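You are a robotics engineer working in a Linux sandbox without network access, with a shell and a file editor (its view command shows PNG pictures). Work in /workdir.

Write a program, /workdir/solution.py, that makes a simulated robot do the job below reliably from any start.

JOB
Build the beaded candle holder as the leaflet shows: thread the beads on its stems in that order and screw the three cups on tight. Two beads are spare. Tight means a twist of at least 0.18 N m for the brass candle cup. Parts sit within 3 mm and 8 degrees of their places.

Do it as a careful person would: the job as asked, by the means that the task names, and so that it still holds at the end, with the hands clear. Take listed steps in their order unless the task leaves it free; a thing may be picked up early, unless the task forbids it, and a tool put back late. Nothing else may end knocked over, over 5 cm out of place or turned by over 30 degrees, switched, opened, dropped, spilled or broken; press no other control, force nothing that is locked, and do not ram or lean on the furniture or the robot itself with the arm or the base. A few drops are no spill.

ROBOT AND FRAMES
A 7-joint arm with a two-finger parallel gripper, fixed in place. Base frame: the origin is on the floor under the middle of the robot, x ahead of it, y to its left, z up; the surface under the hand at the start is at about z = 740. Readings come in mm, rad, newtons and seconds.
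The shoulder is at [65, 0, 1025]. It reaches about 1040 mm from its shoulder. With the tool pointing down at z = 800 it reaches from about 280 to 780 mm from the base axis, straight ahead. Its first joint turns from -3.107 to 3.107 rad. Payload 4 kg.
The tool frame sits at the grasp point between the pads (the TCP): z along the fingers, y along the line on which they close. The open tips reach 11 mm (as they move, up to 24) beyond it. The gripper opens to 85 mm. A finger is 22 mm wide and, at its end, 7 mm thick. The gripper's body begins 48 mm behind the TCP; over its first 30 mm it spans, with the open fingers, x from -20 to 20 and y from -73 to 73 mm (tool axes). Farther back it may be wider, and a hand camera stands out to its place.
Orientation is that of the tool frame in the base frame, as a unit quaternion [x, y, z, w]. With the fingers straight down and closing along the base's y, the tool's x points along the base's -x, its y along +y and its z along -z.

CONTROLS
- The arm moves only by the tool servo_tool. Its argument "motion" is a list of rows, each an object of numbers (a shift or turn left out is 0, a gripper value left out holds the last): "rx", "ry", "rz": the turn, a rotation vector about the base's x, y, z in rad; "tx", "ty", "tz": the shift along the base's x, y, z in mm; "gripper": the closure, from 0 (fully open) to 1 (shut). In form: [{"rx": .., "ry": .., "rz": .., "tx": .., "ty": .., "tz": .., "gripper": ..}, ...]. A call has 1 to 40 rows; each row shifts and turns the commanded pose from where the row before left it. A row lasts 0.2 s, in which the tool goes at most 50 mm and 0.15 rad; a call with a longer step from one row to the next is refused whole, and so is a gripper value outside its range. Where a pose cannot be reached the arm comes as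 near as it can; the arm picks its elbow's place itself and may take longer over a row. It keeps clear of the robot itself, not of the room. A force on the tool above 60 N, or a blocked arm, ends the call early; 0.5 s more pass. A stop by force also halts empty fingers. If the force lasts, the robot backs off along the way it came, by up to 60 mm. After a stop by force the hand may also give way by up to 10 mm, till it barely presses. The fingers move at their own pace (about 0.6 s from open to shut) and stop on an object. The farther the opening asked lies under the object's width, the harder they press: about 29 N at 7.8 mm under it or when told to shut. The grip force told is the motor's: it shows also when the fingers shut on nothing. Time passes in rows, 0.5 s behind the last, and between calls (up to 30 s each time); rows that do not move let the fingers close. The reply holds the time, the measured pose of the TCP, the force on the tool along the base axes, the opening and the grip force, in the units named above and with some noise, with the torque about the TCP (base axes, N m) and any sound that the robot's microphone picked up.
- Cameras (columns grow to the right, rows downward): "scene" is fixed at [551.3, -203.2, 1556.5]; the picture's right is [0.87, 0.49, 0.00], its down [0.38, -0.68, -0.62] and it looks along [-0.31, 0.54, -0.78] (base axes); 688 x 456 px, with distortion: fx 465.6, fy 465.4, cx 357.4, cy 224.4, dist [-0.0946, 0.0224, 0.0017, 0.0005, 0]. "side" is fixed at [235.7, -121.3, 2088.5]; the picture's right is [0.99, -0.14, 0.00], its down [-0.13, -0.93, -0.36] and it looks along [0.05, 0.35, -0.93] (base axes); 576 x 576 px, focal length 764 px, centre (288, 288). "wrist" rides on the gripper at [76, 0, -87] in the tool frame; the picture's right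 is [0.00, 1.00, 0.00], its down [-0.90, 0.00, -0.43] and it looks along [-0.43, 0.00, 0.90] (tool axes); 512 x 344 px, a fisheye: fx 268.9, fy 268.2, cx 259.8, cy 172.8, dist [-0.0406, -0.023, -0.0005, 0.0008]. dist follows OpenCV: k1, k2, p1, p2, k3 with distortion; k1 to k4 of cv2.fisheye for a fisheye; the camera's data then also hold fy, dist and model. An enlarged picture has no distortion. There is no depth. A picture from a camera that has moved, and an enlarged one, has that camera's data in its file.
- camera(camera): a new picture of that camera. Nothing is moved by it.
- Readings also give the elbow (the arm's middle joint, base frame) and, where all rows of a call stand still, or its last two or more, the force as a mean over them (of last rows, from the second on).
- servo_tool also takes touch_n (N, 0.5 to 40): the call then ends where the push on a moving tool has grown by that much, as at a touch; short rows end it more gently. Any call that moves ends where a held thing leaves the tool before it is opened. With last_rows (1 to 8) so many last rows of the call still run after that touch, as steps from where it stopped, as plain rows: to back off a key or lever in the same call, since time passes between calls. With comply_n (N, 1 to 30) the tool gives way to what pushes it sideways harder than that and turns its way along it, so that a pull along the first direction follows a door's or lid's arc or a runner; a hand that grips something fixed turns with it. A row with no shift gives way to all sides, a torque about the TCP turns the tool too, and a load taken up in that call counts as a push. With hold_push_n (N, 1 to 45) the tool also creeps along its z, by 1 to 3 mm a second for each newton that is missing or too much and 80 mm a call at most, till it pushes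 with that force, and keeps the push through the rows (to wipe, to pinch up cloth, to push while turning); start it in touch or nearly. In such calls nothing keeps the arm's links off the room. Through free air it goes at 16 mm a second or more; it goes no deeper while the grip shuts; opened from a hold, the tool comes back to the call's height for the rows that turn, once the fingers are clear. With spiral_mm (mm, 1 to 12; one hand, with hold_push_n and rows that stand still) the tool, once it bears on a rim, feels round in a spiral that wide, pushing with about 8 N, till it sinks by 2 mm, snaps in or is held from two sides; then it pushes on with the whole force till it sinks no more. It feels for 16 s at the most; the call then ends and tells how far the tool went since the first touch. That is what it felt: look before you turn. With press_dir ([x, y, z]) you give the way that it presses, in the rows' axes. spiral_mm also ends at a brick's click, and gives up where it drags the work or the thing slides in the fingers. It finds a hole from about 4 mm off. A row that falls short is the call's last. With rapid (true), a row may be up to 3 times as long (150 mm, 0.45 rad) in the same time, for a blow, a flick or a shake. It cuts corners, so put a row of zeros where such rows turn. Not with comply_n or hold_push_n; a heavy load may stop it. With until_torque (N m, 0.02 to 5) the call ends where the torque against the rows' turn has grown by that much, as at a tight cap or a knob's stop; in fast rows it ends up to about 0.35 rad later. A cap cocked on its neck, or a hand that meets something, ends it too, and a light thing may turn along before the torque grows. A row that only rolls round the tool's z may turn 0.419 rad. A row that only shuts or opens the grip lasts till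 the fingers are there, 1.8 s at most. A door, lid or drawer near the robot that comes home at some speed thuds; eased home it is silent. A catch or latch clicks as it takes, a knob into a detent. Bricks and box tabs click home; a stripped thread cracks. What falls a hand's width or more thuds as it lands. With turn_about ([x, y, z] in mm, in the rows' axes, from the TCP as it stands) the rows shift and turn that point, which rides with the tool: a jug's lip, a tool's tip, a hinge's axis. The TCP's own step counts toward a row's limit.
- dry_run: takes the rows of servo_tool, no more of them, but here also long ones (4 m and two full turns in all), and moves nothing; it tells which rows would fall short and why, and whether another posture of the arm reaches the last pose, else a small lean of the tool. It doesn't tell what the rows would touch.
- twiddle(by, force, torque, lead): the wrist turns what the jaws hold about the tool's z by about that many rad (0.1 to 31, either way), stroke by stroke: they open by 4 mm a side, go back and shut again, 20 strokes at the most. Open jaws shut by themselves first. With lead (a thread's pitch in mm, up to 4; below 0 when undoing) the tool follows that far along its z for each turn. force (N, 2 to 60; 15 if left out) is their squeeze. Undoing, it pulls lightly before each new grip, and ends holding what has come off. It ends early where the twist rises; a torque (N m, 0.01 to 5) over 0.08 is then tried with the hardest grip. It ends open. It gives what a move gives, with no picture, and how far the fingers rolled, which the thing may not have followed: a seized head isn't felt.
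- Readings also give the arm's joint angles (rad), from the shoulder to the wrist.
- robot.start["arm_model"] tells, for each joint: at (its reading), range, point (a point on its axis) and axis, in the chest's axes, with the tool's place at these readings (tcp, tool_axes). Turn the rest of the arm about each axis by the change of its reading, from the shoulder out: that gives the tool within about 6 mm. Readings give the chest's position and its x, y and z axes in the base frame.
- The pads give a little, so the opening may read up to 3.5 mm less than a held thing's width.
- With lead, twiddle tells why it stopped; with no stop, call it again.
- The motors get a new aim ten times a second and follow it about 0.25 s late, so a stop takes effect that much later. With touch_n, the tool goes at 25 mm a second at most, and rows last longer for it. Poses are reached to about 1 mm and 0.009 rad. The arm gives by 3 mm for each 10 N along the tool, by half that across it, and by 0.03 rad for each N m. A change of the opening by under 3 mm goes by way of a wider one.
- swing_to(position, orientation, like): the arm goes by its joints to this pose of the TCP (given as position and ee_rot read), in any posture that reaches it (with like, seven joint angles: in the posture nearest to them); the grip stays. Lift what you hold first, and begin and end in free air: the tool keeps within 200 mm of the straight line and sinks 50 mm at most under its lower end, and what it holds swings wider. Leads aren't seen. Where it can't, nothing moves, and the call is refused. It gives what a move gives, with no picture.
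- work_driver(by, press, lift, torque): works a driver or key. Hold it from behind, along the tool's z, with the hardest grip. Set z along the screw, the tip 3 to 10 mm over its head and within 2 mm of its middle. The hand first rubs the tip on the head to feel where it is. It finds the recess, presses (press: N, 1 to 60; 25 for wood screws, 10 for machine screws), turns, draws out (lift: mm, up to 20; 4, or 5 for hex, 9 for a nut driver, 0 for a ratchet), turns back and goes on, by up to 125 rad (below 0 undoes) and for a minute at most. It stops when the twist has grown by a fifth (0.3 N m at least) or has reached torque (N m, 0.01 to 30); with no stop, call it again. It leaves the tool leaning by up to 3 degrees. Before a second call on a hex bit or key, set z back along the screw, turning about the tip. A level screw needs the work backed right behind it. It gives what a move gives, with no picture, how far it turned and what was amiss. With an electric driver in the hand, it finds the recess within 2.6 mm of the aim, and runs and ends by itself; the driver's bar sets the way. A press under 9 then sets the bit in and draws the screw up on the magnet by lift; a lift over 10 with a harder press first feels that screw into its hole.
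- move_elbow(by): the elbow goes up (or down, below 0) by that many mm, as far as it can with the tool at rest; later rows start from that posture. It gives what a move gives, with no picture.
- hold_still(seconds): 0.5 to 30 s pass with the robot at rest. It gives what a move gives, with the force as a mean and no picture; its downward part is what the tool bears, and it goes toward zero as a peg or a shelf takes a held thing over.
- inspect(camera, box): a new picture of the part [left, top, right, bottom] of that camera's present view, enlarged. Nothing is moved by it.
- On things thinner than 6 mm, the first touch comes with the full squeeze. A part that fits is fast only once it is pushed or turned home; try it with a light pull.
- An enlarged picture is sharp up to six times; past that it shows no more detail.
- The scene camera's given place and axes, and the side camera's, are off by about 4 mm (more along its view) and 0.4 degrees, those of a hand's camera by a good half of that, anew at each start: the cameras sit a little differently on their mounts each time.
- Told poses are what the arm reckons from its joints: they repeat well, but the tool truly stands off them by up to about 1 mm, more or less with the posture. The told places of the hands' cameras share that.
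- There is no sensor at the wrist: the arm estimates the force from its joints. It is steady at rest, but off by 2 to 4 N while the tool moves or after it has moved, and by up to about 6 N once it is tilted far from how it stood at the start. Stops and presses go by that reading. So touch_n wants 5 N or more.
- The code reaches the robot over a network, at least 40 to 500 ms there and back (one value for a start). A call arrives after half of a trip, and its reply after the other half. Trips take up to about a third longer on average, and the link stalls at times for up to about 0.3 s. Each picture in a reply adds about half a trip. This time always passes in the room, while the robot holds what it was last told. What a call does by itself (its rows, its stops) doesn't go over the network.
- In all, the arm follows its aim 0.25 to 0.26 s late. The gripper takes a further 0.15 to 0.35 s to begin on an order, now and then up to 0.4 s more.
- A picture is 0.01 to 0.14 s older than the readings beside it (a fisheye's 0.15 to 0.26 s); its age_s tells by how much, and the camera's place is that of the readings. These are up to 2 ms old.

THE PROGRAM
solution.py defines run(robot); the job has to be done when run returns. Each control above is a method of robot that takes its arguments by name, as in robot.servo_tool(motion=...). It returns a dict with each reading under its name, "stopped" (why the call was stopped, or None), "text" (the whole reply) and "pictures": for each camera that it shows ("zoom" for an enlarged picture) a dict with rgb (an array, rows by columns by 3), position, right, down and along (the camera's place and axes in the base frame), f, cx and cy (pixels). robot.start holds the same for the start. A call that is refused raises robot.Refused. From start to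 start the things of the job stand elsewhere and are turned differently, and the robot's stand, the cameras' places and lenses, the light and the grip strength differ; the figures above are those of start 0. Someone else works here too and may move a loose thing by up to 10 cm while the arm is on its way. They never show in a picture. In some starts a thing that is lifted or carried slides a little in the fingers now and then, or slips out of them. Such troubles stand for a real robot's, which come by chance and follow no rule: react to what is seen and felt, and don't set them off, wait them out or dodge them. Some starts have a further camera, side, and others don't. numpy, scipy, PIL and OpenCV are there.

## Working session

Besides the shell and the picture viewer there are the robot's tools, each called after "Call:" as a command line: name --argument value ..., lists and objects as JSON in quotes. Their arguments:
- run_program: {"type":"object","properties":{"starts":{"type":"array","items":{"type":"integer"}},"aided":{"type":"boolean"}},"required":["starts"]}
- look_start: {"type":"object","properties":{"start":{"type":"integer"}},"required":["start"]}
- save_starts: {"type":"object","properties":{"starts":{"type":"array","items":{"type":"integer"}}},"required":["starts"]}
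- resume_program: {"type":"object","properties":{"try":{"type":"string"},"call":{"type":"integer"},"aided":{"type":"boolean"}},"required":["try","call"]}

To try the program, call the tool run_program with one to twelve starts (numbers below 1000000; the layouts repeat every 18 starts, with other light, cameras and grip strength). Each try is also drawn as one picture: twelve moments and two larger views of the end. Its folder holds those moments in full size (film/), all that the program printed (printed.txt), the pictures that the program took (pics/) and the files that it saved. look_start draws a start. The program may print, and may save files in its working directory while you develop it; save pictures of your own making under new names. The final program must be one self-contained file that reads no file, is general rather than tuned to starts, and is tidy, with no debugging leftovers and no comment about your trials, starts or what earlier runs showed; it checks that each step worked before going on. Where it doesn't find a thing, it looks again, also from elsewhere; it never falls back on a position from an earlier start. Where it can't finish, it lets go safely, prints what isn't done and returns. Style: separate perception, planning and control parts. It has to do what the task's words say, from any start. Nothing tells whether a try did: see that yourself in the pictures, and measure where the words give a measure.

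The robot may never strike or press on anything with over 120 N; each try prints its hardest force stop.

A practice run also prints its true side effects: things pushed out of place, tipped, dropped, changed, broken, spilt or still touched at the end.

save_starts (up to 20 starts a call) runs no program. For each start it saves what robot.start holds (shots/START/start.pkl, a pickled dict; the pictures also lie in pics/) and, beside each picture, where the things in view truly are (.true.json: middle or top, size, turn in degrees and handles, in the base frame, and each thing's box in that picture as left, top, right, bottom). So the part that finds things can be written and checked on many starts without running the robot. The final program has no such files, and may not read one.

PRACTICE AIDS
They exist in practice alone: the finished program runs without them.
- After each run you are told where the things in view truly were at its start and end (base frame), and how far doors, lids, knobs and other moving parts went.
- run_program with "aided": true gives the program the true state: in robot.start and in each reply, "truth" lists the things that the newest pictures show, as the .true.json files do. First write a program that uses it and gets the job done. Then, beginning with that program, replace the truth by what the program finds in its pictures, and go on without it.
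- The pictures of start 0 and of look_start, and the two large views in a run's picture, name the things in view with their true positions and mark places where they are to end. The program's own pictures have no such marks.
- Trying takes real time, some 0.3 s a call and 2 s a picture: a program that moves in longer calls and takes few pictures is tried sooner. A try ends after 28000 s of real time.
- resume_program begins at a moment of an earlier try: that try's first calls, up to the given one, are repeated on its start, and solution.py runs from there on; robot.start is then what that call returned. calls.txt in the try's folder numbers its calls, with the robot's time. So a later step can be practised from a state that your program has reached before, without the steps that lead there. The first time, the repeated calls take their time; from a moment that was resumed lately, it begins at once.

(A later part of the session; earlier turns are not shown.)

```bash
cd /workdir && cat src/40_parts.py
```

```text
def ramp(x, low, high):
    return np.clip((x - low) / (high - low), 0, 1)


def tints(colours, grey):
    """For logarithmic colours: the saturation, and how well each fits each coloured kind of part."""
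    chroma = -np.diff(colours, axis=-1) - grey
    hue, saturation = np.degrees(np.arctan2(chroma[..., 1], chroma[..., 0])), np.linalg.norm(chroma, axis=-1)
    return saturation, {name: ramp(np.abs((hue - middle + 180) % 360 - 180), half + 5, half - 5)
                        * ramp(saturation, least, least + 0.15) for name, (middle, half, least) in HUES.items()}


class TopView:
    """A wide picture redrawn as seen from straight above, at the height of the loose parts' middles."""
    STEP, HEIGHT, STEEPEST = 2.0, 12.0, deg(54)

    def __init__(self, view, bench, held=None):
        self.view, self.bench, self.eye = view, bench, view.camera.p
        span = min(460.0, (self.eye[2] - bench.level) * np.tan(self.STEEPEST))
        offsets = np.arange(-span, span, self.STEP)
        self.cells = grid(self.eye[0] + offsets, self.eye[1] + offsets, bench.level + self.HEIGHT)
        colours, shown = log_colours(view, self.cells)
        balls = np.vstack([bench.stem_balls(stem) + [0, 0, 0, 1.5] for stem in range(3)])
        if held:
            balls = np.vstack([balls, balls_at(view.hand.pose.to_world(held.pose.p), held.kind.ball + 6)])
        self.valid = (shown & ~blocked(view, self.cells, balls) & ~bench.behind_board(self.eye, self.cells)
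                      & (unit(self.eye - self.cells)[..., 2] > np.cos(self.STEEPEST)) & bench.in_work_area(self.cells))
        foot = bench.on_foot(self.at_height(self.cells, FOOT[2]), 3) | bench.on_foot(self.at_height(self.cells, 0), 3)
        chroma = -np.diff(colours, axis=-1)
        self.wood = self.valid & ~foot & (np.linalg.norm(chroma - WOOD, axis=-1) < 0.16)
        wood = np.median(colours[self.wood], axis=0) if self.wood.sum() > 300 else 5.24 - np.r_[0, np.cumsum(WOOD)]
        self.grey = GREY - np.diff(wood) - WOOD
        saturation, self.fits = tints(colours, self.grey)
        light = colours.mean(-1) - wood.mean()
        self.dark = ramp(light, -0.45, -0.7) * ~foot
        self.fits["black"] = ramp(light, -0.6, -0.9) * ramp(saturation, 0.4, 0.25) * ~foot
        self.fits["pink"] *= ramp(light, -0.5, -0.3)
        self.coloured = np.max(list(self.fits.values()), axis=0)
        pale = ramp(saturation, 0.2, 0.12)
        self.white = self.standing_out(colours, 11, 20, 0.5 * foot) * self.mean(pale, self.disc(11))[0]
        self.blue, self.dull = colours[..., 2] - wood[2], ramp(saturation, 0.28, 0.18)
        busy, share = self.mean(np.maximum(self.coloured, pale * ramp(light, 0.05, 0.15)), self.disc(14))
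        near_white = cv2.dilate(self.white, self.disc(8).astype(np.uint8))
        self.vacant = (share > 0.97) & (busy < 0.17) & (near_white < 0.34)
        self.wood &= (light > -0.3) & (self.coloured < 0.3)

    def at_height(self, points, height):
        """Where the lines of sight through the points are so high above the table."""
        drop = self.eye[2] - self.bench.level - height
        return self.eye + (points - self.eye) * drop / np.maximum(self.eye[2] - points[..., 2:], 1)

    def disc(self, outer, inner=-1.0):
        reach = int(outer / self.STEP)
        radius = np.hypot(*np.mgrid[-reach:reach + 1, -reach:reach + 1]) * self.STEP
        return ((radius <= outer) & (radius > inner)).astype(np.float32)

    def mean(self, layer, kernel):
        """The mean of a layer over the valid cells under a kernel, and the share of them that is valid."""
        weights = kernel / kernel.sum()
        total, share = (cv2.filter2D(image.astype(np.float32), -1, weights, borderType=cv2.BORDER_CONSTANT)
                        for image in (layer * self.valid, self.valid))
        return total / np.maximum(share, 1e-3), share

    def standing_out(self, colours, inner, outer, extra):
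        """How clearly each cell is the middle of a disc that is bluer and brighter than its surroundings all round."""
        blue, light = (cv2.GaussianBlur(layer, (0, 0), 0.7) for layer in (colours[..., 2], colours.mean(-1)))
        steps = []
        for angle in np.arange(12) * np.pi / 6:
            near, far = (np.round(heading(angle)[:2] * radius / self.STEP).astype(int) for radius in (inner, outer))
            bluer, brighter = (np.roll(layer, near, (0, 1)) - np.roll(layer, far, (0, 1)) for layer in (blue, light))
            steps.append(ramp(bluer - extra, 0.08, 0.22) * ramp(brighter, 0.02, 0.1))
        return np.mean(steps, axis=0, dtype=np.float32) ** 2

    def at(self, layer, point):
        """The value of a layer where the picture shows a point."""
        column, row = np.round((self.at_height(point, self.HEIGHT) - self.cells[0, 0])[:2] / self.STEP).astype(int)
        return layer[row, column] if 0 <= min(row, column) and max(row, column) < len(layer) else 0

    def bare_spots(self):
        """Points of the table with nothing but wood around them."""
        bare = cv2.erode(self.wood.astype(np.uint8), self.disc(30).astype(np.uint8), borderValue=0)
        return list(self.at_height(self.cells[::12, ::12][bare[::12, ::12] > 0], 0.0))

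    def resting_place(self, cell, shape):
        return self.at_height(cell, (FOOT[2] if self.bench.on_foot(cell) else 1.5) + shape.height / 2)

    def patches(self, name):
        """How much of a part's colour lies round each cell: all that shows of one that is half hidden or on edge."""
        if name in ("white", "black"):
            shade = np.clip(170 + 80 * self.blue if name == "white" else 60 - 80 * self.blue, 0, 255).astype(np.uint8)
            around = np.maximum(cv2.medianBlur(shade, 25), ndimage.grey_opening(shade, footprint=self.disc(20)))
            level = ramp(self.blue, -0.3, -0.1) if name == "white" else ramp(self.blue, -0.8, -1.1)
            layer = ndimage.grey_opening(ramp(shade - around.astype(float), 8, 20) * level * self.dull, 4)
        else:
            layer = self.fits["orange" if name == "cup" else name]
        amount, share = self.mean(layer, self.disc(10))
        return cv2.GaussianBlur((amount - 0.12) * share, (0, 0), 1.5)

    def peaks(self, layer, least, radius):
        """The cells where a layer is above a level and highest within a radius."""
        return zip(*np.nonzero((layer > least) & (layer == cv2.dilate(layer, self.disc(radius).astype(np.uint8)))))

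    def parts(self):
        """The loose parts that the picture shows."""
        peaks = []
        for name, kind in KINDS.items():
            radius = kind.shape.radius
            layer = self.coloured if name == "white" else self.fits["orange" if name == "cup" else name]
            inner, share = self.mean(layer, self.disc(radius, 3))
            outer, around = self.mean(self.dark if name == "black" else layer, self.disc(radius + 13, radius + 5))
            score = self.white - 1.5 * inner if name == "white" else inner - 1.2 * outer
            score = score * (share > 0.55) * (around > 0.3)
            whole = (share > 0.92) & ((around > 0.75) & (outer < 0.3) if name == "black" else around > 0.55)
            bonus = 0.12 * (name == "cup")
            peaks += [(float(score[at]) + bonus, name, at, whole[at]) for at in self.peaks(score, 0.42, 10)]
        taken, found = [], []
        for score, name, at, whole in sorted(peaks, reverse=True):
            shape, cell = KINDS[name].shape, self.cells[at]
            if all(flat_distance(cell, other) > 0.8 * (shape.radius + radius) for other, radius in taken):
                taken.append((cell, shape.radius))
                place = self.resting_place(cell, shape)
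                if whole:
                    detail = self.view.scale(place) * unit(self.eye - place)[2] ** 2
                    found.append(Part(name, Pose(place), detail, {name: score ** 2 * min(detail, 0.7)}))
        return found


def closeness(a, b):
    """The distance between two parts, as a share of the distance at which they touch."""
    return flat_distance(a.pose.p, b.pose.p) / (a.kind.shape.radius + b.kind.shape.radius)


def update_parts(bench, top):
    """Merge a top view into the list of loose parts: add new ones, move known ones, drop those that are gone."""
    unseen, found = list(bench.parts), top.parts()
    for seen in found:
        known = min(unseen, key=lambda part: closeness(part, seen), default=None)
        if known is None or closeness(known, seen) > 0.75:
            bench.parts.append(seen)
            continue
        unseen.remove(known)
        for name, vote in seen.votes.items():
            known.votes[name] = known.votes.get(name, 0.0) + vote
        known.name = max(known.votes, key=known.votes.get)
        moved = flat_distance(known.pose.p, seen.pose.p) > 3 + 2.5 / seen.detail
        if known.name == seen.name and (seen.detail > known.detail or moved):
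            known.pose, known.detail = seen.pose, seen.detail
    for part in unseen:
        displaced = any(closeness(part, seen) < (1.25 if seen.name == part.name else 0.95) for seen in found)
        if displaced or top.at(top.vacant, part.pose.p):
            bench.parts.remove(part)


def suspects(name, tops, bench):
    """Parts of that kind that several top views hint at apart from the known ones, the likeliest first."""
    layers = [(top, top.patches(name)) for top in tops]
    places = [top.resting_place(top.cells[at], KINDS[name].shape)
              for top, layer in layers for at in top.peaks(layer, 0.1, 20)]
    backed = [(sum(top.at(layer, place) for top, layer in layers), place) for place in places]
    taken = [part for part in bench.parts if part.votes[part.name] > 0.5]
    for backing, place in sorted(backed, key=lambda entry: -entry[0]):
        suspect = Part(name, Pose(place), 0.1, {name: 0.1})
        if backing > 0.1 and all(closeness(suspect, part) > 0.8 for part in taken):
            taken.append(suspect)
            print('   suspect',name,place,'%.2f'%backing)
            yield suspect


def colour_match(view, name, pose, grey):
    """Whether the surface of a part at that pose has the part's colour, glare left aside."""
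    shape = KINDS[name].shape
    facing = (unit(pose.to_local(view.camera.p) - shape.points) * (shape.left + shape.right)).sum(1) > 0.7
    local = shape.points[facing & (np.hypot(*shape.points.T[:2]) > 6)] * 0.94
    colours, shown = log_colours(view, pose.to_world(local))
    colours = colours[shown & view.unhidden(pose.to_world(local), 1.5)]
    if len(colours) < 20:
        return False
    saturation, fits = tints(colours, grey)
    light = colours.mean(-1)
    if name == "white":
        return np.mean(saturation < 0.3) > 0.6 and np.mean(light > 4.3) > 0.3
    if name == "black":
        return np.mean(saturation < 0.4) > 0.6 and np.mean(light < 4.4) > 0.2
    own, glare = fits["orange" if name == "cup" else name].mean(), np.mean((saturation < 0.4) & (light > 5))
    return own > max(0.12, 0.45 * (1 - glare))


def spun(shape, pose):
    """The poses that differ from this one by a turn about its axis and look different."""
    turns = np.arange(3) * 2 * np.pi / (3 * shape.sides) if shape.faceted else [0.0]
    return [Pose(pose.p, pose.R @ turn(angle * UP)) for angle in turns]


def best_fit(view, name, poses, grey):
    """The best fit of a part of the right colour that starts from one of the poses."""
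    fits = [refine([view], KINDS[name].shape, pose) for pose in poses]
    return max((fit for fit in fits if fit.share > 0.3 and colour_match(view, name, fit.pose, grey)),
               key=lambda fit: fit.merit, default=None)


def fit_part(view, name, guesses, within, grey, rise=None, keep=4):
    """The best fit of a part within so many mm of the guessed poses."""
    shape = KINDS[name].shape
    ranked = scan(view, shape, [pose for guess in guesses for pose in spun(shape, guess)], within, rise=rise)
    return best_fit(view, name, [pose for _, pose in ranked[:keep]], grey) or Fit(guesses[0])


def fit_by_hole(view, name, middle, grey):
    """The best fit of a bead that is turned about its middle until its hole lies on a ring in the picture."""
    shape, poses = KINDS[name].shape, []
    if shape.hollow or shape.faceted:
        return Fit(Pose(middle))
    leans = grid(*[np.radians(np.arange(-72, 73, 3))] * 2).reshape(-1, 3)
    leans = leans[np.linalg.norm(leans, axis=1) < deg(73)]
    axes = swing(UP, view.camera.p - middle) @ turn(leans)
    ring = np.array([heading(angle) for angle in np.arange(16) * np.pi / 8])
    inner, outer = (log_colours(view, middle + (ring * radius + UP * (shape.high - 1)) @ axes.transpose(0, 2, 1))[0]
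                    for radius in (BORE - 0.6, BORE + 0.6))
    contrast = np.linalg.norm(inner - outer, axis=-1)
    scores = (contrast ** 2 / (contrast ** 2 + 0.3 ** 2)).mean(1)
    for _ in range(3):
        best = scores.argmax()
        poses.append(Pose(middle, axes[best]))
        scores[np.linalg.norm(leans - leans[best], axis=1) < deg(15)] = 0
    return best_fit(view, name, poses, grey) or Fit(Pose(middle))


def better(fit, other, margin=0.0):
    """The other fit if it beats the first by the margin, else the first."""
    return other if other.merit > fit.merit + margin else fit


def in_doubt(fit, shape, support, hole):
    """A round bead shows much the same outline however it lies: only its hole tells."""
    return fit.support < support or fit.hole < hole and not (shape.hollow or shape.faceted)


def examine_loose(view, part, bench):
    """The exact pose of a part that lies on the table or on the holder's foot, or None if it is not there."""
    shape, eye = part.kind.shape, view.camera.p
    floors, within = [bench.level], 12
    if bench.on_foot(part.pose.p, 25):
        floors, within = [bench.level, bench.level + FOOT[2]], 20

    def lowered(pose, floor):
        return Pose(eye + (pose.p - eye) * (eye[2] - floor - shape.reach(pose, -UP)) / (eye[2] - pose.p[2]), pose.R)

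    def search(poses, keep):
        guesses = ([lowered(pose, floor + 2) for pose in poses] for floor in floors)
        return max((fit_part(view, part.name, some, within, bench.grey, UP, keep) for some in guesses),
                   key=lambda fit: fit.merit)

    fit = search([Pose(part.pose.p), part.pose], 3)
    if in_doubt(fit, shape, 0.75, 0.6):
        leans = (20, 38, 54, 68, 82, 96, 110, 165) if shape.hollow else (20, 50, 70, 90)
        other = search([Pose(part.pose.p, turn(heading(azimuth) * deg(lean))) for lean in leans
                        for azimuth in np.arange(0, 2 * np.pi, np.pi / (8 if 30 < lean < 150 else 4))], 8)
        other = better(other, fit_by_hole(view, part.name, better(fit, other).pose.p, bench.grey))
        fit = better(fit, other, 0.03)
    bottom = fit.pose.p[2] - shape.reach(fit.pose, -UP)
    floor = min(floors, key=lambda floor: abs(bottom - floor - 2))
    print('   loose',part.name,fit.pose.p,'tilt %.0f sup %.2f hole %.2f share %.2f height %.1f floor %.0f'%(np.degrees(angle_between(fit.pose.axis,UP)),fit.support,fit.hole,fit.share,bottom-floor,floor))
    if fit.support < (0.48 if shape.hollow else 0.42) or not -8 < bottom - floor < 13:
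        return None
    if any(flat_distance(tip, fit.pose.p) < 12 for tip in bench.tips):
        return None
    pose = end_toward(UP, part.name, fit.pose)
    if angle_between(pose.axis, UP) < deg(4):
        pose = Pose(pose.p, swing(pose.axis, UP) @ pose.R)
    ring = [np.r_[pose.p[:2], floor] + heading(angle) * (shape.radius + 3) for angle in np.arange(24) * np.pi / 12]
    colours, _ = log_colours(view, np.array(ring))
    on_mat = np.mean(tints(colours, bench.grey)[0] < 0.19) > 0.55 and bottom > floor + 1 and floor == bench.level
    leaning = deg(7) < angle_between(pose.axis, UP) < deg(35)
    return lowered(pose, floor + (MAT if on_mat and not leaning else 0.0))


def examine_held(view, part, bench, on_stem=False):
    """The fit of the part between the fingers, which may have slid or turned there. A stem hides its hole."""
    tool, inside = view.hand.pose, part.pose
    fit = fit_part(view, part.name, [tool @ inside], 6, bench.grey)
    for angles in (np.arange(-90, 90, 12), np.arange(-24, 25, 6)):
        if not in_doubt(fit, part.kind.shape, *((0.5, 0.0) if on_stem else (0.65, 0.6))):
            break
        poses = [tool @ Pose(inside.p, turn([0, angle, 0]) @ inside.R) for angle in np.radians(angles)]
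        other = fit_part(view, part.name, poses, 12, bench.grey, keep=8)
        other = better(other, fit_by_hole(view, part.name, better(fit, other).pose.p, bench.grey))
        turned = np.arccos(min(1.0, abs(other.pose.axis @ fit.pose.axis)))
        fit = better(fit, other, 0.03 + 0.1 * turned)
        inside = tool.inverse() @ fit.pose
    return fit


def fit_capped_tip(view, guess, within, grey):
    """A stem's tip near a guess whose height is trusted, judging by the cup that covers it."""
    eye, rise = view.camera.p, UP * (KINDS["cup"].shape.height / 2 - CUP_LEAD_IN - 1)
    fit = fit_part(view, "cup", [Pose(guess + rise)], within, grey, UP)
    return Fit(Pose(eye + (fit.pose.p - eye) * (eye - guess - rise)[2] / (eye - fit.pose.p)[2] - rise), fit.support)


def examine_stack(view, stem, bench):
    """How far above its seat the last part of a stack sits, or None if it is not on the stem."""
    name, seat, best = bench.stacks[stem][-1], bench.seat(stem), None
    shape = KINDS[name].shape
    for gap in np.arange(0, bench.tips[stem][2] - seat.p[2] + shape.height / 2, 6):
        fit = fit_part(view, name, [seat.shifted(UP * gap)], 3, bench.grey, keep=2)
        sight = unit(fit.pose.p - view.camera.p)
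        off = fit.pose.p - seat.p
        along = -(off[:2] @ sight[:2]) / (sight[:2] @ sight[:2] + 0.3 ** 2)
        off = off + along * sight
        if fit.support > 0.4 and np.hypot(*off[:2]) < 3.5 and (best is None or fit.support > best[0] + 0.05):
            best = fit.support, float(off[2])
            print('   stack',name,off,'along %.1f sup %.2f hole %.2f'%(along,fit.support,fit.hole))
            if abs(off[2]) < 4:
                break
```

```bash
cd /workdir && cat src/55_planner.py
```

```text
@dataclass
class Grasp:
    """Where the tool closes from that opening on that width; the part may turn out narrower by `give`."""
    pose: Pose
    width: float
    opening: float
    cost: float = 0.0
    give: float = 4.0

    @property
    def hover(self):
        return self.pose.shifted(-50 * self.pose.axis)


@dataclass
class Threading:
    """The tool's axes that hold a part upright over a stem, and how deep the stem may enter before it is let go."""
    axes: np.ndarray
    held: Part
    tip: np.ndarray
    depth: float = 0.0
    cost: float = 0.0

    def at(self, depth):
        """The tool's pose when the tip is so far inside the part."""
        middle = self.tip + UP * (self.held.kind.shape.height / 2 - depth)
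        return Pose(middle - self.axes @ self.held.pose.p, self.axes)

    def depth_at(self, tool):
        return float(self.at(0).p[2] - tool.p[2])

    def viewing(self, camera):
        """A pose beside the tip, from which the camera (given in the tool frame) sees both tip and part."""
        shape, outward = self.held.kind.shape, heading(azimuth_of(self.axes[:, 1]) + np.pi / 2)
        sight = self.axes @ (self.held.pose.p - camera)
        lean = np.arctan2(sight @ outward, -sight[2])
        back = (self.held.kind.ball + 9) / np.cos(lean) + (14 + shape.height / 2) * np.tan(lean)
        return self.at(-14).shifted(-outward * float(np.clip(back, 8, 45)))


class Planner:
    """Chooses poses and paths that the arm reaches and that keep the hand off everything on the bench."""
    TILTS = np.radians([0, 3, 6, 10, -6, -12, 15, 21, -20, 28, 36, 43, 50])
    LYING_TILTS = np.radians([0, 20, 30, 40, 48, 55, -20, -30, -36, -42])
    PUSH_LEANS = np.radians(sorted(itertools.product((0, 20, 35, 50, 62, -20, -35), (0, 25, -25, 45, -45)),
                                   key=np.linalg.norm))
    MARGIN, HOPELESS = 14.0, 25.0

    def __init__(self, reach, bench, camera):
        self.reach, self.bench, self.camera = reach, bench, camera

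    def clearance(self, pose, opening, balls, held=None):
        """The gap between the hand, forearm and held part, and the balls; for the hand's body also the table."""
        hand = Hand(pose, opening)
        gap = hand.bottoms()[4:].min() - self.bench.level - MAT
        near = balls[np.linalg.norm(balls[:, :3] - (pose.p - 150 * pose.axis), axis=1) < 270]
        if len(near):
            gap = min(gap, (hand.distances(near[:, :3]) - near[:, 3]).min())
            if held:
                gaps = np.linalg.norm(near[:, :3] - pose.to_world(held.pose.p), axis=1) - near[:, 3] - held.kind.ball
                gap = min(gap, gaps.min())
        if len(balls):
            wrist = pose.p - self.reach.hand * pose.axis
            forearm = self.reach.elbow(pose) - wrist
            share = np.clip((balls[:, :3] - wrist) @ forearm / (forearm @ forearm), 0, 1)
            gaps = np.linalg.norm(balls[:, :3] - wrist - share[:, None] * forearm, axis=1) - balls[:, 3] - 65
            gap = min(gap, gaps.min())
        return float(gap)

    def is_free(self, pose, opening=85.0, held=None):
        return self.reach.spare(pose) > 4 and self.clearance(pose, opening, self.bench.balls(), held) > self.MARGIN

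    def route(self, start, goal, opening, held=None):
        """The poses to go through, ending with the goal, or None. The wrist straightens only if need be."""
        return self._route(start, goal, opening, held, Reach.MIN_BEND) or self._route(start, goal, opening, held, 0.0)

    def _route(self, start, goal, opening, held, least_bend):
        balls = self.bench.balls()
        ends = [(pose, self.clearance(pose, opening, balls, held), min(0, self.reach.spare(pose)))
                for pose in (start, goal)]
        checked = {}

        def allowed(pose):
            away = [np.linalg.norm(pose.p - end.p) for end, _, _ in ends]
            margin = min(self.MARGIN, *(gap - 2.5 + 0.15 * d for d, (_, gap, _) in zip(away, ends)))
            slack = min(0, *(spare - 3 + 0.05 * d for d, (_, _, spare) in zip(away, ends)))
            return self.reach.spare(pose, least_bend) >= slack and self.clearance(pose, opening, balls, held) >= margin

        def open_way(a, b):
            if (id(a), id(b)) not in checked:
                at, length, angle = self.reach.between(a, b)
                shares = np.linspace(0, 1, int(max(length / 10, angle / 0.07)) + 2)
                checked[id(a), id(b)] = all(allowed(at(s)) for s in np.r_[shares[::4], shares])
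            return checked[id(a), id(b)]

        hubs = [[]] + [[self.lookout(self.reach.bearing(pose.p), radius, height)]
                       for pose in (start, goal) for radius, height in ((520, 250), (470, 360))]
        hubs += [hubs[1] + hubs[3], hubs[2] + hubs[4]]
        ways = itertools.product(self._exits(start), hubs, self._exits(goal))
        paths = [out + hub + back[::-1] + [goal] for out, hub, back in ways]
        paths.sort(key=lambda path: sum(np.linalg.norm(a.p - b.p) + 70 for a, b in zip([start] + path, path)))
        return next((path for path in paths if all(open_way(a, b) for a, b in zip([start] + path, path))), None)

    def _lifts(self, pose):
        """Poses straight above one. Where the arm is too short for them, the tool leans outward."""
        lean = turn(deg(18) * np.cross(heading(self.reach.bearing(pose.p)), UP))
        lifts = [Pose(np.r_[pose.p[:2], self.bench.level + height], pose.R) for height in (130, 190, 250, 340)]
        return [lift if self.reach.spare(lift) > 0 else Pose(lift.p, lean @ lift.R)
                for lift in lifts if lift.p[2] > pose.p[2] + 10]

    def _exits(self, pose):
        """Ways from a pose into free air: none, up, back along the fingers, or first away from the stems."""
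        holder = self.bench.holder
        ways = [[]] + [[lift] for lift in self._lifts(pose)]
        ways += [[pose.shifted(-pose.axis * back)] for back in (40, 120, 220)]
        if holder and self.bench.on_foot(pose.p, 45) and pose.p[2] < self.bench.level + 130:
            aside = pose.shifted(holder.R @ [0, 25 * np.sign(holder.to_local(pose.p)[1]), 15])
            ways += [[aside, lift] for lift in self._lifts(aside)]
        return ways

    def lookout(self, bearing, radius, height, tilt=0.0):
        place = self.reach.shoulder + heading(bearing) * radius
        return Pose(np.r_[place[:2], self.bench.level + height], tool_axes(bearing, tilt))

    def views_of(self, point, distance, turns, tilts, opening=85.0, held=None):
        """Free poses that have the point so far from the camera, a little above the middle of the picture."""
        ahead = self.camera + distance * heading(0) * -np.sin(deg(17)) + distance * UP * np.cos(deg(17))
        for swivel, tilt in itertools.product(turns, tilts):
            axes = tool_axes(self.reach.bearing(point) + deg(swivel), deg(tilt))
            pose = Pose(point - axes @ ahead, axes)
            if self.is_free(pose, opening, held):
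                yield pose

    @staticmethod
    def favourite(part):
        """The side from which to come at a part; it changes after each failure."""
        return deg((0, 50, -50, 95, -95)[part.failures % 5])

    def _pinch(self, axes, contact, width, floors):
        """The tool's pose that has the contact well inside the pads and the finger tips above the floors."""
        tip = Hand.tip(width)
        spots = grid(np.arange(-7, 8.0), [0.0])[0, :, None] + UP * (tip - np.arange(1.0, 17.5, 0.5))[:, None]
        corners = np.array([(x, y * (width / 2 + 9), tip) for x in (-11, 11) for y in (-1, 1)])
        free = np.ones(spots.shape[:2], bool)
        for point, normal in floors:
            free &= (contact - point) @ normal - spots @ (axes.T @ normal) + (corners @ (axes.T @ normal)).min() >= 1.9
        if not free.any():
            return None, 0.0
        inset = tip - spots[..., 2]
        hold = np.where(free, 1 / (1.6 / (11 - np.abs(spots[..., 0])) + 1 / inset) - 0.08 * np.abs(spots[..., 0]), -9)
        best = np.unravel_index(hold.argmax(), hold.shape)
        return Pose(contact - axes @ spots[best], axes), float(hold[best])

    def _sides(self):
        return azimuth_of(self.bench.holder.R[:, 0]) + np.radians(np.arange(0, 360, 15))

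    def _proper_pinches(self, part):
        """Ways to take a standing, overturned or lying part, as the arguments of _pinch."""
        kind, pose = part.kind, part.pose
        floors = [(UP * (pose.p[2] - kind.shape.reach(pose, -UP)), UP)]
        if pose.axis[2] > np.cos(deg(35)):
            floors.append((pose.to_world(UP * kind.floor), pose.axis))
            ways = [(swing(UP, pose.axis) @ tool_axes(side, tilt), kind.hold, kind.width)
                    for side in self._sides() for tilt in self.TILTS]
        elif pose.axis[2] < -np.cos(deg(35)):
            floors.append((pose.to_world(UP * CUP_NUT.floor), -pose.axis))
            ways = [(tool_axes(side, tilt), CUP_NUT.hold, CUP_NUT.width)
                    for side in self._sides() for tilt in np.radians([48, 55])]
        else:
            along = azimuth_of(pose.axis)
            ways = [(tool_axes(along + swivel, tilt), kind.hold, kind.width)
                    for swivel in np.radians([0, 180, 8, -8, 172, -172]) for tilt in self.LYING_TILTS]
            if part.name == "cup":
                floors.append((pose.to_world(UP * kind.floor), pose.axis))
            elif abs(pose.axis[2]) < 0.3:
                ways += [(tool_axes(along + swivel, tilt), 0.0, kind.shape.height)
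                         for swivel in (np.pi / 2, -np.pi / 2) for tilt in self.TILTS]
        return [(axes, pose.to_world(UP * hold), width, floors) for axes, hold, width in ways]

    def _rough_pinches(self, part):
        """Ways to take a part by its outermost points from any side, just to get it out of a corner."""
        corners = part.pose.to_world(part.kind.shape.corners)
        floors = [(UP * corners[:, 2].min(), UP)]
        if not self.bench.on_foot(part.pose.p):
            floors.append(self.bench.nearest_wall(part.pose.p))
        for side in self._sides():
            closing = heading(side + np.pi / 2)
            across = corners @ closing
            near, far = (corners[np.abs(across - end) < 0.5].mean(0) for end in (across.min(), across.max()))
            if np.linalg.norm(np.cross(far - near, closing)) < 16:
                for tilt in self.LYING_TILTS:
                    yield tool_axes(side, tilt), (near + far) / 2, float(np.ptp(across)), floors

    def _reachable(self, part, pinches, present):
        """The pinches that the arm can reach, as grasps whose cost takes no note of the things around yet."""
        for axes, contact, width, floors in pinches:
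            tool, firmness = self._pinch(axes, contact, width, floors)
            if firmness > 1 and min(self.reach.spare(tool), self.reach.spare(tool.shifted(-50 * tool.axis))) > 3:
                swivel = abs(self.reach.facing(tool) - self.reach.bearing(part.pose.p) - self.favourite(part))
                change = Rotation.from_matrix(present.R.T @ axes).magnitude() if present else 0.0
                yield Grasp(tool, width, width + 16, swivel / deg(50) + angle_between(tool.axis, -UP) / deg(12)
                            + max(0.0, 2.5 - firmness) + max(0.0, 15 - self.reach.spare(tool)) / 5
                            + min(1.0, change / deg(12)))

    def _cheapest(self, part, stem, grasps):
        """The grasp that costs least, counting the room round the fingers and the way on to the stem."""
        balls, best, onward = self.bench.without(part).balls(), None, {}
        for grasp in sorted(grasps, key=lambda grasp: grasp.cost):
            if best and grasp.cost >= best.cost:
                break
            way = [grasp.pose.shifted(move) for move in [*np.outer((0, -12, -25, -50), grasp.pose.axis), UP * 40]]
            for spread, wanted in ((16, 5.0), (10, 2.0), (6, 0.5)):
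                gap = min(self.clearance(pose, grasp.width + spread, balls) for pose in way)
                if gap > wanted:
                    break
            else:
                continue
            held = Part(part.name, end_toward(-UP, part.name, grasp.pose.inverse() @ part.pose), width=grasp.width)
            key = tuple(np.round(30 * held.pose.axis))
            if key not in onward:
                threading = self.threading(held, stem)
                onward[key] = threading.cost if threading else 7 + self.landing_cost(held)
            grasp.opening = grasp.width + spread
            grasp.cost += onward[key] + max(0.0, 12 - gap) ** 2 / 12 + (16 - spread) ** 2 / 36
            if best is None or grasp.cost < best.cost:
                best = grasp
        return best

    def grasp(self, part, stem, present=None):
        """The best way to take a part that is to go on a stem; a hand that is already `present` is rather kept."""
        for pinches, give in ((self._proper_pinches, 4.0), (self._rough_pinches, 12.0)):
            if grasp := self._cheapest(part, stem, self._reachable(part, pinches(part), present)):
                return replace(grasp, give=give)
        return None

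    def _slides_freely(self, part, move):
        """Whether a part that is pushed by a move keeps off the stems, the other parts and the side of the foot."""
        bench, radius = self.bench.without(part), part.kind.shape.radius
        places = part.pose.p + np.outer(np.linspace(0, 1, 9), move)
        others = np.array(bench.tips + [other.pose.p for other in bench.parts])
        gaps = np.linalg.norm((places[:, None] - others)[..., :2], axis=-1)
        at_wall = not bench.on_foot(places[0]) and bench.on_foot(places[1:], radius).any()
        return ((gaps >= np.minimum(gaps[0] - 1, radius + 18)).all()
                and not (at_wall and unit(move) @ bench.nearest_wall(places[0])[1] < -0.1))

    def _strokes(self, part, way):
        """Poses of the shut fingers just behind a part that is to go that way: low down, else hooked over its top."""
        corners, backs = part.pose.to_world(part.kind.shape.corners), np.arange(45.0, 0.0, -1.5)
        sweep = corners[::3] + backs[:, None, None] * way
        heights = corners[:, 2].min() + 3, corners[:, 2].max() - 5
        for height, (tilt, lean), side in itertools.product(heights, self.PUSH_LEANS, self._sides()[::2]):
            axes = tool_axes(side, tilt) @ turn([lean, 0, 0])
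            pose = Pose(part.pose.p - Hand.tip(0.0) * axes[:, 2], axes)
            if self.reach.spare(pose) < 3:
                continue
            pose = pose.shifted(UP * (height - Hand(pose, 0.0).bottoms()[:2].min()))
            hand = Hand(pose, 0.0)
            clear = list(itertools.takewhile(lambda points: hand.distances(points).min() > 2.5, sweep))
            if 0 < len(clear) < len(sweep):
                pose = pose.shifted(corners[0] - clear[-1][0])
                if self.bench.on_foot(part.pose.p) or not self.bench.on_foot(pose.to_world(UP * Hand.tip(0.0)), 12):
                    yield pose

    def pushes(self, part):
        """Strokes (from, to) of the shut fingers that bring a part away from the stems, the most useful first."""
        def room(point):
            x, y, _ = self.bench.holder.to_local(point)
            return np.hypot(max(abs(x) - STEM_PITCH, 0), y) + 0.3 * abs(x) - 0.5 * np.clip(y, -40, 40)

        balls, strokes = self.bench.without(part).balls(), {}
        balls[balls[:, 3] > 12, 3] -= 3
        moves = [(room(part.pose.p + length * heading(side)) - room(part.pose.p), length, side)
                 for length in (15, 28, 45, 65) for side in self._sides()[::2]]
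        for gain, length, side in sorted(moves, reverse=True):
            way = heading(side)
            if gain > 3 and self._slides_freely(part, length * way):
                if side not in strokes:
                    strokes[side] = list(self._strokes(part, way))
                for start in strokes[side]:
                    poses = [start.shifted(along * way) for along in np.linspace(length + 3, 0, 6)]
                    poses += [start.shifted(-back * start.axis) for back in (50, 25, 12)]
                    if all(self.reach.spare(p) > 3 and self.clearance(p, 0.0, balls) > 1.5 for p in poses):
                        yield start, poses[0]
                        break

    def threading(self, held, stem):
        """How to bring a held part down a stem, or None if it lies too askew in the fingers."""
        axis, shape, tip = held.pose.axis, held.kind.shape, self.bench.tips[stem]
        tilt = np.arctan2(axis[0], -axis[2])
        if held.name == "cup":
            if angle_between(axis, -UP) > deg(4) or np.hypot(*held.pose.p[:2]) > 2.5:
                return None
        elif not deg(-44) < tilt < deg(57) or abs(axis[1]) > np.sin(deg(18)):
            return None
        top, balls = self.bench.stack_top(stem), self.bench.balls()
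        on_stem = np.linalg.norm(balls[:, :2] - tip[:2], axis=1) < 1
        balls = balls[~(on_stem & (balls[:, 3] > 5) & (balls[:, 2] > top - 30))]
        opening, best = held.width + 14, None
        for away, swivel in sorted((abs(s - self.favourite(held)), s) for s in np.radians(np.arange(-120, 121, 15))):
            cost = away / deg(60) + max(0.0, -tilt - deg(15)) / deg(8) + max(0.0, tilt - deg(35)) / deg(10)
            if best and cost >= best.cost:
                break
            axes = tool_axes(azimuth_of(self.bench.holder.R[:, 1]) + swivel, tilt)
            plan = Threading(swing(axes @ axis, UP) @ axes, held, tip)
            lowest = Hand(plan.at(0), held.width).bottoms()[:2].min()
            deepest = CUP_LEAD_IN + 2 if held.name == "cup" else min(52.0, tip[2] - top - 2, lowest - top - 2)
            viewing = plan.viewing(self.camera)
            gap = min(self.clearance(pose, opening, balls) for pose in (viewing, plan.at(0)))
            for depth in np.linspace(deepest / 6, deepest, 6):
                deeper = self.clearance(plan.at(depth), opening, balls)
                if deeper < 4:
                    break
                plan.depth, gap = float(depth), min(gap, deeper)
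            spare = min(self.reach.spare(pose) for pose in (viewing, plan.at(-45), plan.at(plan.depth)))
            if gap < 4 or spare < 3 or plan.depth < min(deepest - 0.1, shape.height + 2):
                continue
            plan.cost = cost + (deepest - plan.depth) / 15 + max(0.0, 10 - gap) / 4 + max(0.0, 15 - spare) / 8
            if best is None or plan.cost < best.cost:
                best = plan
        return best

    def dish_grasp(self, stem):
        """The pads on the rim of a cup's dish, where they have the longest lever."""
        cup, width = self.bench.seat(stem).p, 2 * KINDS["cup"].shape.radius
        return Grasp(Pose(cup + UP * (Hand.tip(width) - 11.2), tool_axes(self.reach.bearing(cup))), width, width + 16)

    @staticmethod
    def _landing(held):
        """The tool's tilt for putting a held part down, and by how much the part then misses standing upright."""
        axis = held.pose.axis
        tilt = float(np.clip(np.arctan2(axis[0], -axis[2]), deg(-40), deg(54)))
        return tilt, angle_between(tool_axes(0, tilt) @ axis, UP)

    def landing_cost(self, held):
        tilt, askew = self._landing(held)
        return self.HOPELESS if askew > deg(20) else abs(tilt) / deg(40) + askew / deg(3)

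    def _put(self, held, spot, side, standing):
        """The tool's pose that has a held part on a spot, with the camera toward that side."""
        tilt = self._landing(held)[0] if standing else 0.0
        axes = tool_axes(side, tilt)
        axis = axes @ held.pose.axis
        if standing:
            axes = swing(axis, UP + heading(side) * (axis @ heading(side)) * (abs(tilt) > deg(39))) @ axes
        elif held.name != "cup":
            level = swing(axis, axis * [1, 1, 0]) @ axes
            axes = level if abs(level[2, 1]) < np.sin(deg(20)) else axes
        height = held.kind.shape.reach(Pose(spot, axes @ held.pose.R), -UP)
        pose = Pose(spot + UP * height - axes @ held.pose.p, axes)
        return pose.shifted(UP * max(0.0, spot[2] + 1 - Hand(pose, held.width).bottoms().min()))

    def _landings(self, held, present, standing):
        """Poses with room to put a held part down and to take it again, one for each bare spot, best first."""
        balls, options, used = self.bench.balls(), [], set()
        for (key, spot), swivel in itertools.product(self.bench.spots.items(), np.radians(np.arange(-135, 136, 22.5))):
            bearing = self.reach.bearing(spot)
            pose = self._put(held, spot, bearing + swivel, standing)
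            if min(self.reach.spare(pose), self.reach.spare(pose.shifted(UP * 50))) > 8:
                mouth = abs(wrap(azimuth_of(-pose.R @ held.pose.axis) - bearing))
                awry = 0.0 if standing else 3 * (mouth if held.name == "cup" else min(mouth, np.pi - mouth))
                options.append((abs(swivel) / deg(60) + flat_distance(spot, present.p) / 400 + awry
                                + abs(self.reach.radius(spot) - 570) / 80, len(options), key, pose))
        for margin, (_, _, key, pose) in itertools.product((16, 8), sorted(options)):
            again = Pose(pose.to_world(held.pose.p) + UP * 20, tool_axes(self.reach.bearing(pose.p)))
            way = (pose, pose.shifted(UP * 50), pose.shifted(-50 * pose.axis), again)
            if key not in used and all(self.clearance(p, held.width + 16, balls, held) > margin for p in way):
                used.add(key)
                yield pose

    def landing(self, held, present, stem):
        """The tool's pose that stands a held part on a bare spot, else lays it where the next grasp can right it."""
        tilt, askew = self._landing(held)
        if askew < deg(32 if held.name == "cup" else 22) or abs(tilt) < deg(30) and askew < deg(40):
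            if pose := next(self._landings(held, present, standing=True), None):
                return pose
        poses = list(itertools.islice(self._landings(held, present, standing=False), 40))
        for pose in poses:
            grasp = self.grasp(Part(held.name, end_toward(UP, held.name, pose @ held.pose)), stem)
            if grasp and grasp.cost < self.HOPELESS:
                return pose
        return poses[0] if poses else None
```

```bash
cd /workdir && tail -70 runs/050_start26/log.txt | cut -c1-260
```

```text
   [678 twiddle t=1159.5] None | None | [307.3, 568.9, 913.3] [0.1, -0.4, 0.2] 42.4 7.854
   elbow 71
   stack cup [-0.89  0.44  1.28] along 0.3 sup 0.84 hole 0.00
  settled cup 0 1.2785635103926367 t 1169.4
   [687 twiddle t=1235.7] None | None | [307.3, 569.1, 898.3] [-0.7, 0.0, 0.3] 67.6 12.566
   [689 twiddle t=1268.1] the twist at the wrist rose to the torque asked for | None | [307.5, 569.5, 897.5] [-0.5, -0.3, 0.8] 66.8 4.712
   wrench 45.1 19.2 idle [ 0.26  0.09  0.03  0.00  0.15  0.01 -0.05  0.06  0.04  0.12 -0.07 -0.13] twists [0.07 0.29 0.34 0.27 0.28 0.42 0.54 0.68]
   twist 0.38 turned 25.1
   elbow 58
sight 1 0 0 0 [0.13 0.64 0.00] 0.71
sight 1 -50 0 0 [-0.20  0.38  0.00] 0.68
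sight 0 0 0 0 [0.11 0.63 0.00] 0.81
sight 0 -50 0 0 [0.38 0.41 0.00] 0.82
sight 2 0 0 0 [-0.32  0.73  0.00] 0.60
sight 2 -50 0 0 [-0.17  0.71  0.00] 0.69
stems [ -0.07   0.61 146.67] -0.05 [1, 0, 2]
== cup 2 call 728
   loose cup [497.28 525.37 759.61] tilt 0 sup 0.77 hole 0.00 share 1.00 height 0.5 floor 740
   grasp cost 0.1 tilt 0 swivel -5
   grip 27.6 20.1 [ 0.21  0.03 -0.06]
   held [ 0.01  0.50 23.24] [ 0.01 -0.00 -1.00] moved 0.6 1deg sup 0.79 hole 0.00 share 0.76
   held [-0.39  0.32 23.53] [ 0.01 -0.00 -1.00] moved 0.5 0deg sup 0.78 hole 0.00 share 0.76
   tip [-0.23 -0.06  0.00] sup 0.68 share 0.79 tilt 1 depth 10
   held [ 0.06  0.43 23.09] [ 0.01 -0.01 -1.00] moved 0.6 0deg sup 0.84 hole 0.00 share 0.76
   inserted depth 7.0 of 10.0 [ 0.07 -0.03] lean 0.3 [-0.8, -0.4, 4.2]
   [742 twiddle t=1376.9] None | None | [427.5, 449.0, 914.0] [-0.3, -0.4, 1.2] 42.0 7.854
   elbow 70
   stack cup [-0.02  0.04  2.54] along 0.1 sup 0.81 hole 0.00
  settled cup 2 2.5415163109361876 t 1384.9
   [751 twiddle t=1441.3] None | None | [427.6, 449.2, 899.1] [-0.8, -0.1, 1.5] 67.6 12.566
   [753 twiddle t=1475.9] the twist at the wrist rose to the torque asked for | None | [428.0, 448.9, 898.9] [-0.6, 0.0, 0.6] 67.6 4.992
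   wrench 45.1 18.9 idle [-0.04  0.03 -0.03 -0.11 -0.08  0.03 -0.01  0.05 -0.02  0.13  0.00 -0.15] twists [0.40 0.27 0.28 0.46 0.56 0.43 0.57 0.53]
   twist 0.49 turned 25.4
   elbow 47
sight 1 0 0 0 [ 0.21 -0.31  0.00] 0.69
sight 1 -50 0 0 [ 0.06 -0.38  0.00] 0.68
sight 0 0 0 0 [0.17 0.09 0.00] 0.82
sight 0 -50 0 0 [ 0.26 -0.22  0.00] 0.81
sight 2 0 0 0 [0.19 0.31 0.00] 0.80
sight 2 -50 0 0 [ 0.56 -0.38  0.00] 0.83
stems [  0.20  -0.16 146.67] 0.01 [1, 0, 2]
== cup 1 call 792
   elbow 101
   loose cup [331.45 523.81 765.37] tilt 99 sup 0.37 hole 0.00 share 0.95 height 3.3 floor 740
  TROUBLE the cup part is not clearly seen
   untwist [0.939, 0.398, -0.288, 1.136, 0.11, 1.62, -0.093]
   loose cup [317.32 525.28 764.34] tilt 110 sup 0.34 hole 0.00 share 1.00 height 3.9 floor 740
   loose cup [322.71 526.35 786.92] tilt 110 sup 0.35 hole 0.00 share 1.00 height 0.5 floor 766
   untwist [1.239, 0.375, 0.22, 1.161, -0.077, 1.609, 0.068]
   loose cup [321.33 527.62 787.08] tilt 111 sup 0.45 hole 0.00 share 1.00 height 0.8 floor 766
   elbow 26
survey [('cup', np.float64(1.7)), ('green', np.float64(14.0)), ('pink', np.float64(6.6))]
   loose cup [309.75 538.03 769.19] tilt 85 sup 0.41 hole 0.00 share 1.00 height 6.1 floor 740
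   loose cup [322.37 526.51 786.69] tilt 109 sup 0.36 hole 0.00 share 1.00 height 0.1 floor 766
   untwist [1.183, 0.374, 0.126, 1.157, -0.047, 1.611, 0.04]
   loose cup [321.57 527.13 786.60] tilt 111 sup 0.43 hole 0.00 share 1.00 height 0.3 floor 766
   elbow 63
survey [('cup', 0.6), ('green', np.float64(1.6)), ('pink', np.float64(1.5))]
   loose cup [317.76 533.75 792.97] tilt 84 sup 0.39 hole 0.00 share 1.00 height 3.9 floor 766
   loose cup [322.40 526.55 786.53] tilt 110 sup 0.34 hole 0.00 share 1.00 height 0.1 floor 766
   untwist [0.934, 0.393, -0.279, 1.145, 0.106, 1.613, -0.084]
   loose cup [321.82 526.26 786.29] tilt 162 sup 0.37 hole 0.00 share 1.00 height -2.2 floor 766
survey [('cup', np.float64(1.4)), ('green', np.float64(3.9)), ('pink', np.float64(3.7)), ('white', np.float64(0.3))]
   loose cup [317.35 533.73 793.78] tilt 85 sup 0.38 hole 0.00 share 1.00 height 4.7 floor 766
   loose cup [321.98 526.50 786.81] tilt 110 sup 0.37 hole 0.00 share 1.00 height 0.3 floor 766
   untwist [1.257, 0.375, 0.251, 1.159, -0.096, 1.614, 0.08]
   loose cup [321.18 527.64 786.86] tilt 111 sup 0.43 hole 0.00 share 1.00 height 0.6 floor 766
  TROUBLE no cup part is in sight and within reach
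CANNOT GO ON no cup part is in sight and within reach
LEFT ['the middle stem lacks: cup'] parts [('green', array([141.18, 575.77, 753.00])), ('pink', array([140.21, 754.78, 749.50])), ('white', array([468.73,  38.27, 746.50]))]
```

```bash
cd /workdir && ls runs/050_start26/ runs/050_start26/pics | tail -30; grep -n "DROP\|drop" runs/050_start26/log.txt | cut -c1-200; cat mont.py; cat dev.py
```

```text
955_wrist.json
955_wrist.png
958_wrist.json
958_wrist.png
960_wrist.json
960_wrist.png
962_wrist.json
962_wrist.png
964_wrist.json
964_wrist.png
966_wrist.json
966_wrist.png
968_wrist.json
968_wrist.png
970_wrist.json
970_wrist.png
972_wrist.json
972_wrist.png
974_wrist.json
974_wrist.png
976_zoom.json
976_zoom.png
978_zoom.json
978_zoom.png
982_zoom.json
982_zoom.png
984_scene.json
984_scene.png
985_zoom.json
985_zoom.png
71:== DROP white [ 92.02 -13.27 208.30] t 217.3 call 130
73:  TROUBLE dropped
156:== DROP teal [100.31   3.74 207.70] t 499.1 call 310
157:  TROUBLE dropped
198:== DROP red [-82.56 -22.16 197.50] t 671.3 call 418
199:  TROUBLE dropped
258:== DROP blue [ 26.64  -8.24 216.30] t 899.1 call 537
260:  TROUBLE dropped
288:== DROP cup [-55.36 -19.72 211.50] t 1037.7 call 628
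289:  TROUBLE dropped
import sys,cv2,numpy as np
def mont(files,out,n=3,sz=None):
    ims=[cv2.imread(f) if isinstance(f,str) else f for f in files]
    if sz: ims=[cv2.resize(i,(sz,int(sz*i.shape[0]/i.shape[1])),interpolation=cv2.INTER_AREA if sz<i.shape[1] else cv2.INTER_CUBIC) for i in ims]
    h=max(i.shape[0] for i in ims);w=max(i.shape[1] for i in ims)
    o=np.zeros((h*((len(ims)+n-1)//n),w*n,3),np.uint8)
    for k,i in enumerate(ims):
        o[k//n*h:k//n*h+i.shape[0],k%n*w:k%n*w+i.shape[1]]=i
    cv2.imwrite(out,o)
if __name__=='__main__':
    mont(sys.argv[4:],sys.argv[1],int(sys.argv[2]),int(sys.argv[3]) or None)
import glob,pickle,json,time,sys
def load(*names):
    g={'__name__':'__main__'}
    src=''.join(open(f).read() for f in sorted(glob.glob('/workdir/src/*.py')) if not names or any(n in f for n in names))
    import __main__; exec(compile(src,'sol','exec'),__main__.__dict__)
import numpy as np, cv2
np.set_printoptions(precision=2,suppress=True,linewidth=200)
def draw(view,shape,pose,im=None,col=(0,255,0),covers=()):
    import __main__ as M
    if im is None: im=np.ascontiguousarray(view.rgb[...,::-1])
    o=M.Outline(view,shape,pose,covers)
    for u in o.uv: cv2.circle(im,(int(round(u[0]*8)),int(round(u[1]*8))),8,col,-1,cv2.LINE_AA,3)
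    return im
def loadlog(run):
    L=pickle.load(open(run+'/log.pkl','rb'))
    return L
def viewof(l,state=None):
    import __main__ as M
    p=dict(l['pic']); 
    if p['rgb'].ndim==1: p['rgb']=np.ascontiguousarray(cv2.imdecode(p['rgb'],1)[...,::-1])
    st=state or l['state']; r=l['reply']
    if l['cam'] in('scene','side'): return M.View(p)
    return M.View(p,M.Pose(*st['cor']),M.Hand(toolof(l),r['opening']))
def toolof(l):
    import __main__ as M
    r=l['reply']; return M.Pose(np.array(r['position']),M.Rotation.from_quat(r['ee_rot']).as_matrix())
def benchof(st):
    import __main__ as M
    b=M.Bench(); b.level=st['level']; b.holder=M.Pose(*st['holder']); b.board=M.Pose(*st['board']); b.tips=list(st['tips']); b.stacks=tuple(list(x) for x in st['stacks'])
    b.parts=[M.Part(n,M.Pose(*p),d) for n,p,d in st['parts']]; return b
def truthof(i):
    t=json.load(open(f'/workdir/shots/{i%18}/pics/000_scene.true.json'))
    return t if isinstance(t,list) else t['things']
def jobof(run,n):
    import __main__ as M
    S=pickle.load(open(run+'/states.pkl','rb')); st=S[n]; start=S['start']
    class R: pass
    r=R(); r.start=start; j=M.Job(r); b=benchof(st); b.spots={tuple(p[:2]//30):p.astype(float) for p in st['spots']}; b.grey=st['grey']
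    j.bench=b; j.planner.bench=b; j.arm.correction=M.Pose(*st['cor']); j.held=st['held'] and M.Part(st['held'][0],M.Pose(*st['held'][1]),width=M.KINDS[st['held'][0]].width)
    l=[l for l in loadlog(run) if l['n']<=n][-1]; j.arm.pose=j.arm.command=toolof(l); j.arm.opening=l['reply']['opening']
    return j,l
```

```bash
cd /workdir && python3 mont.py v/a.png 3 500 runs/050_start26/pics/{976,978,982}_zoom.png
```

```text
(no output)
```

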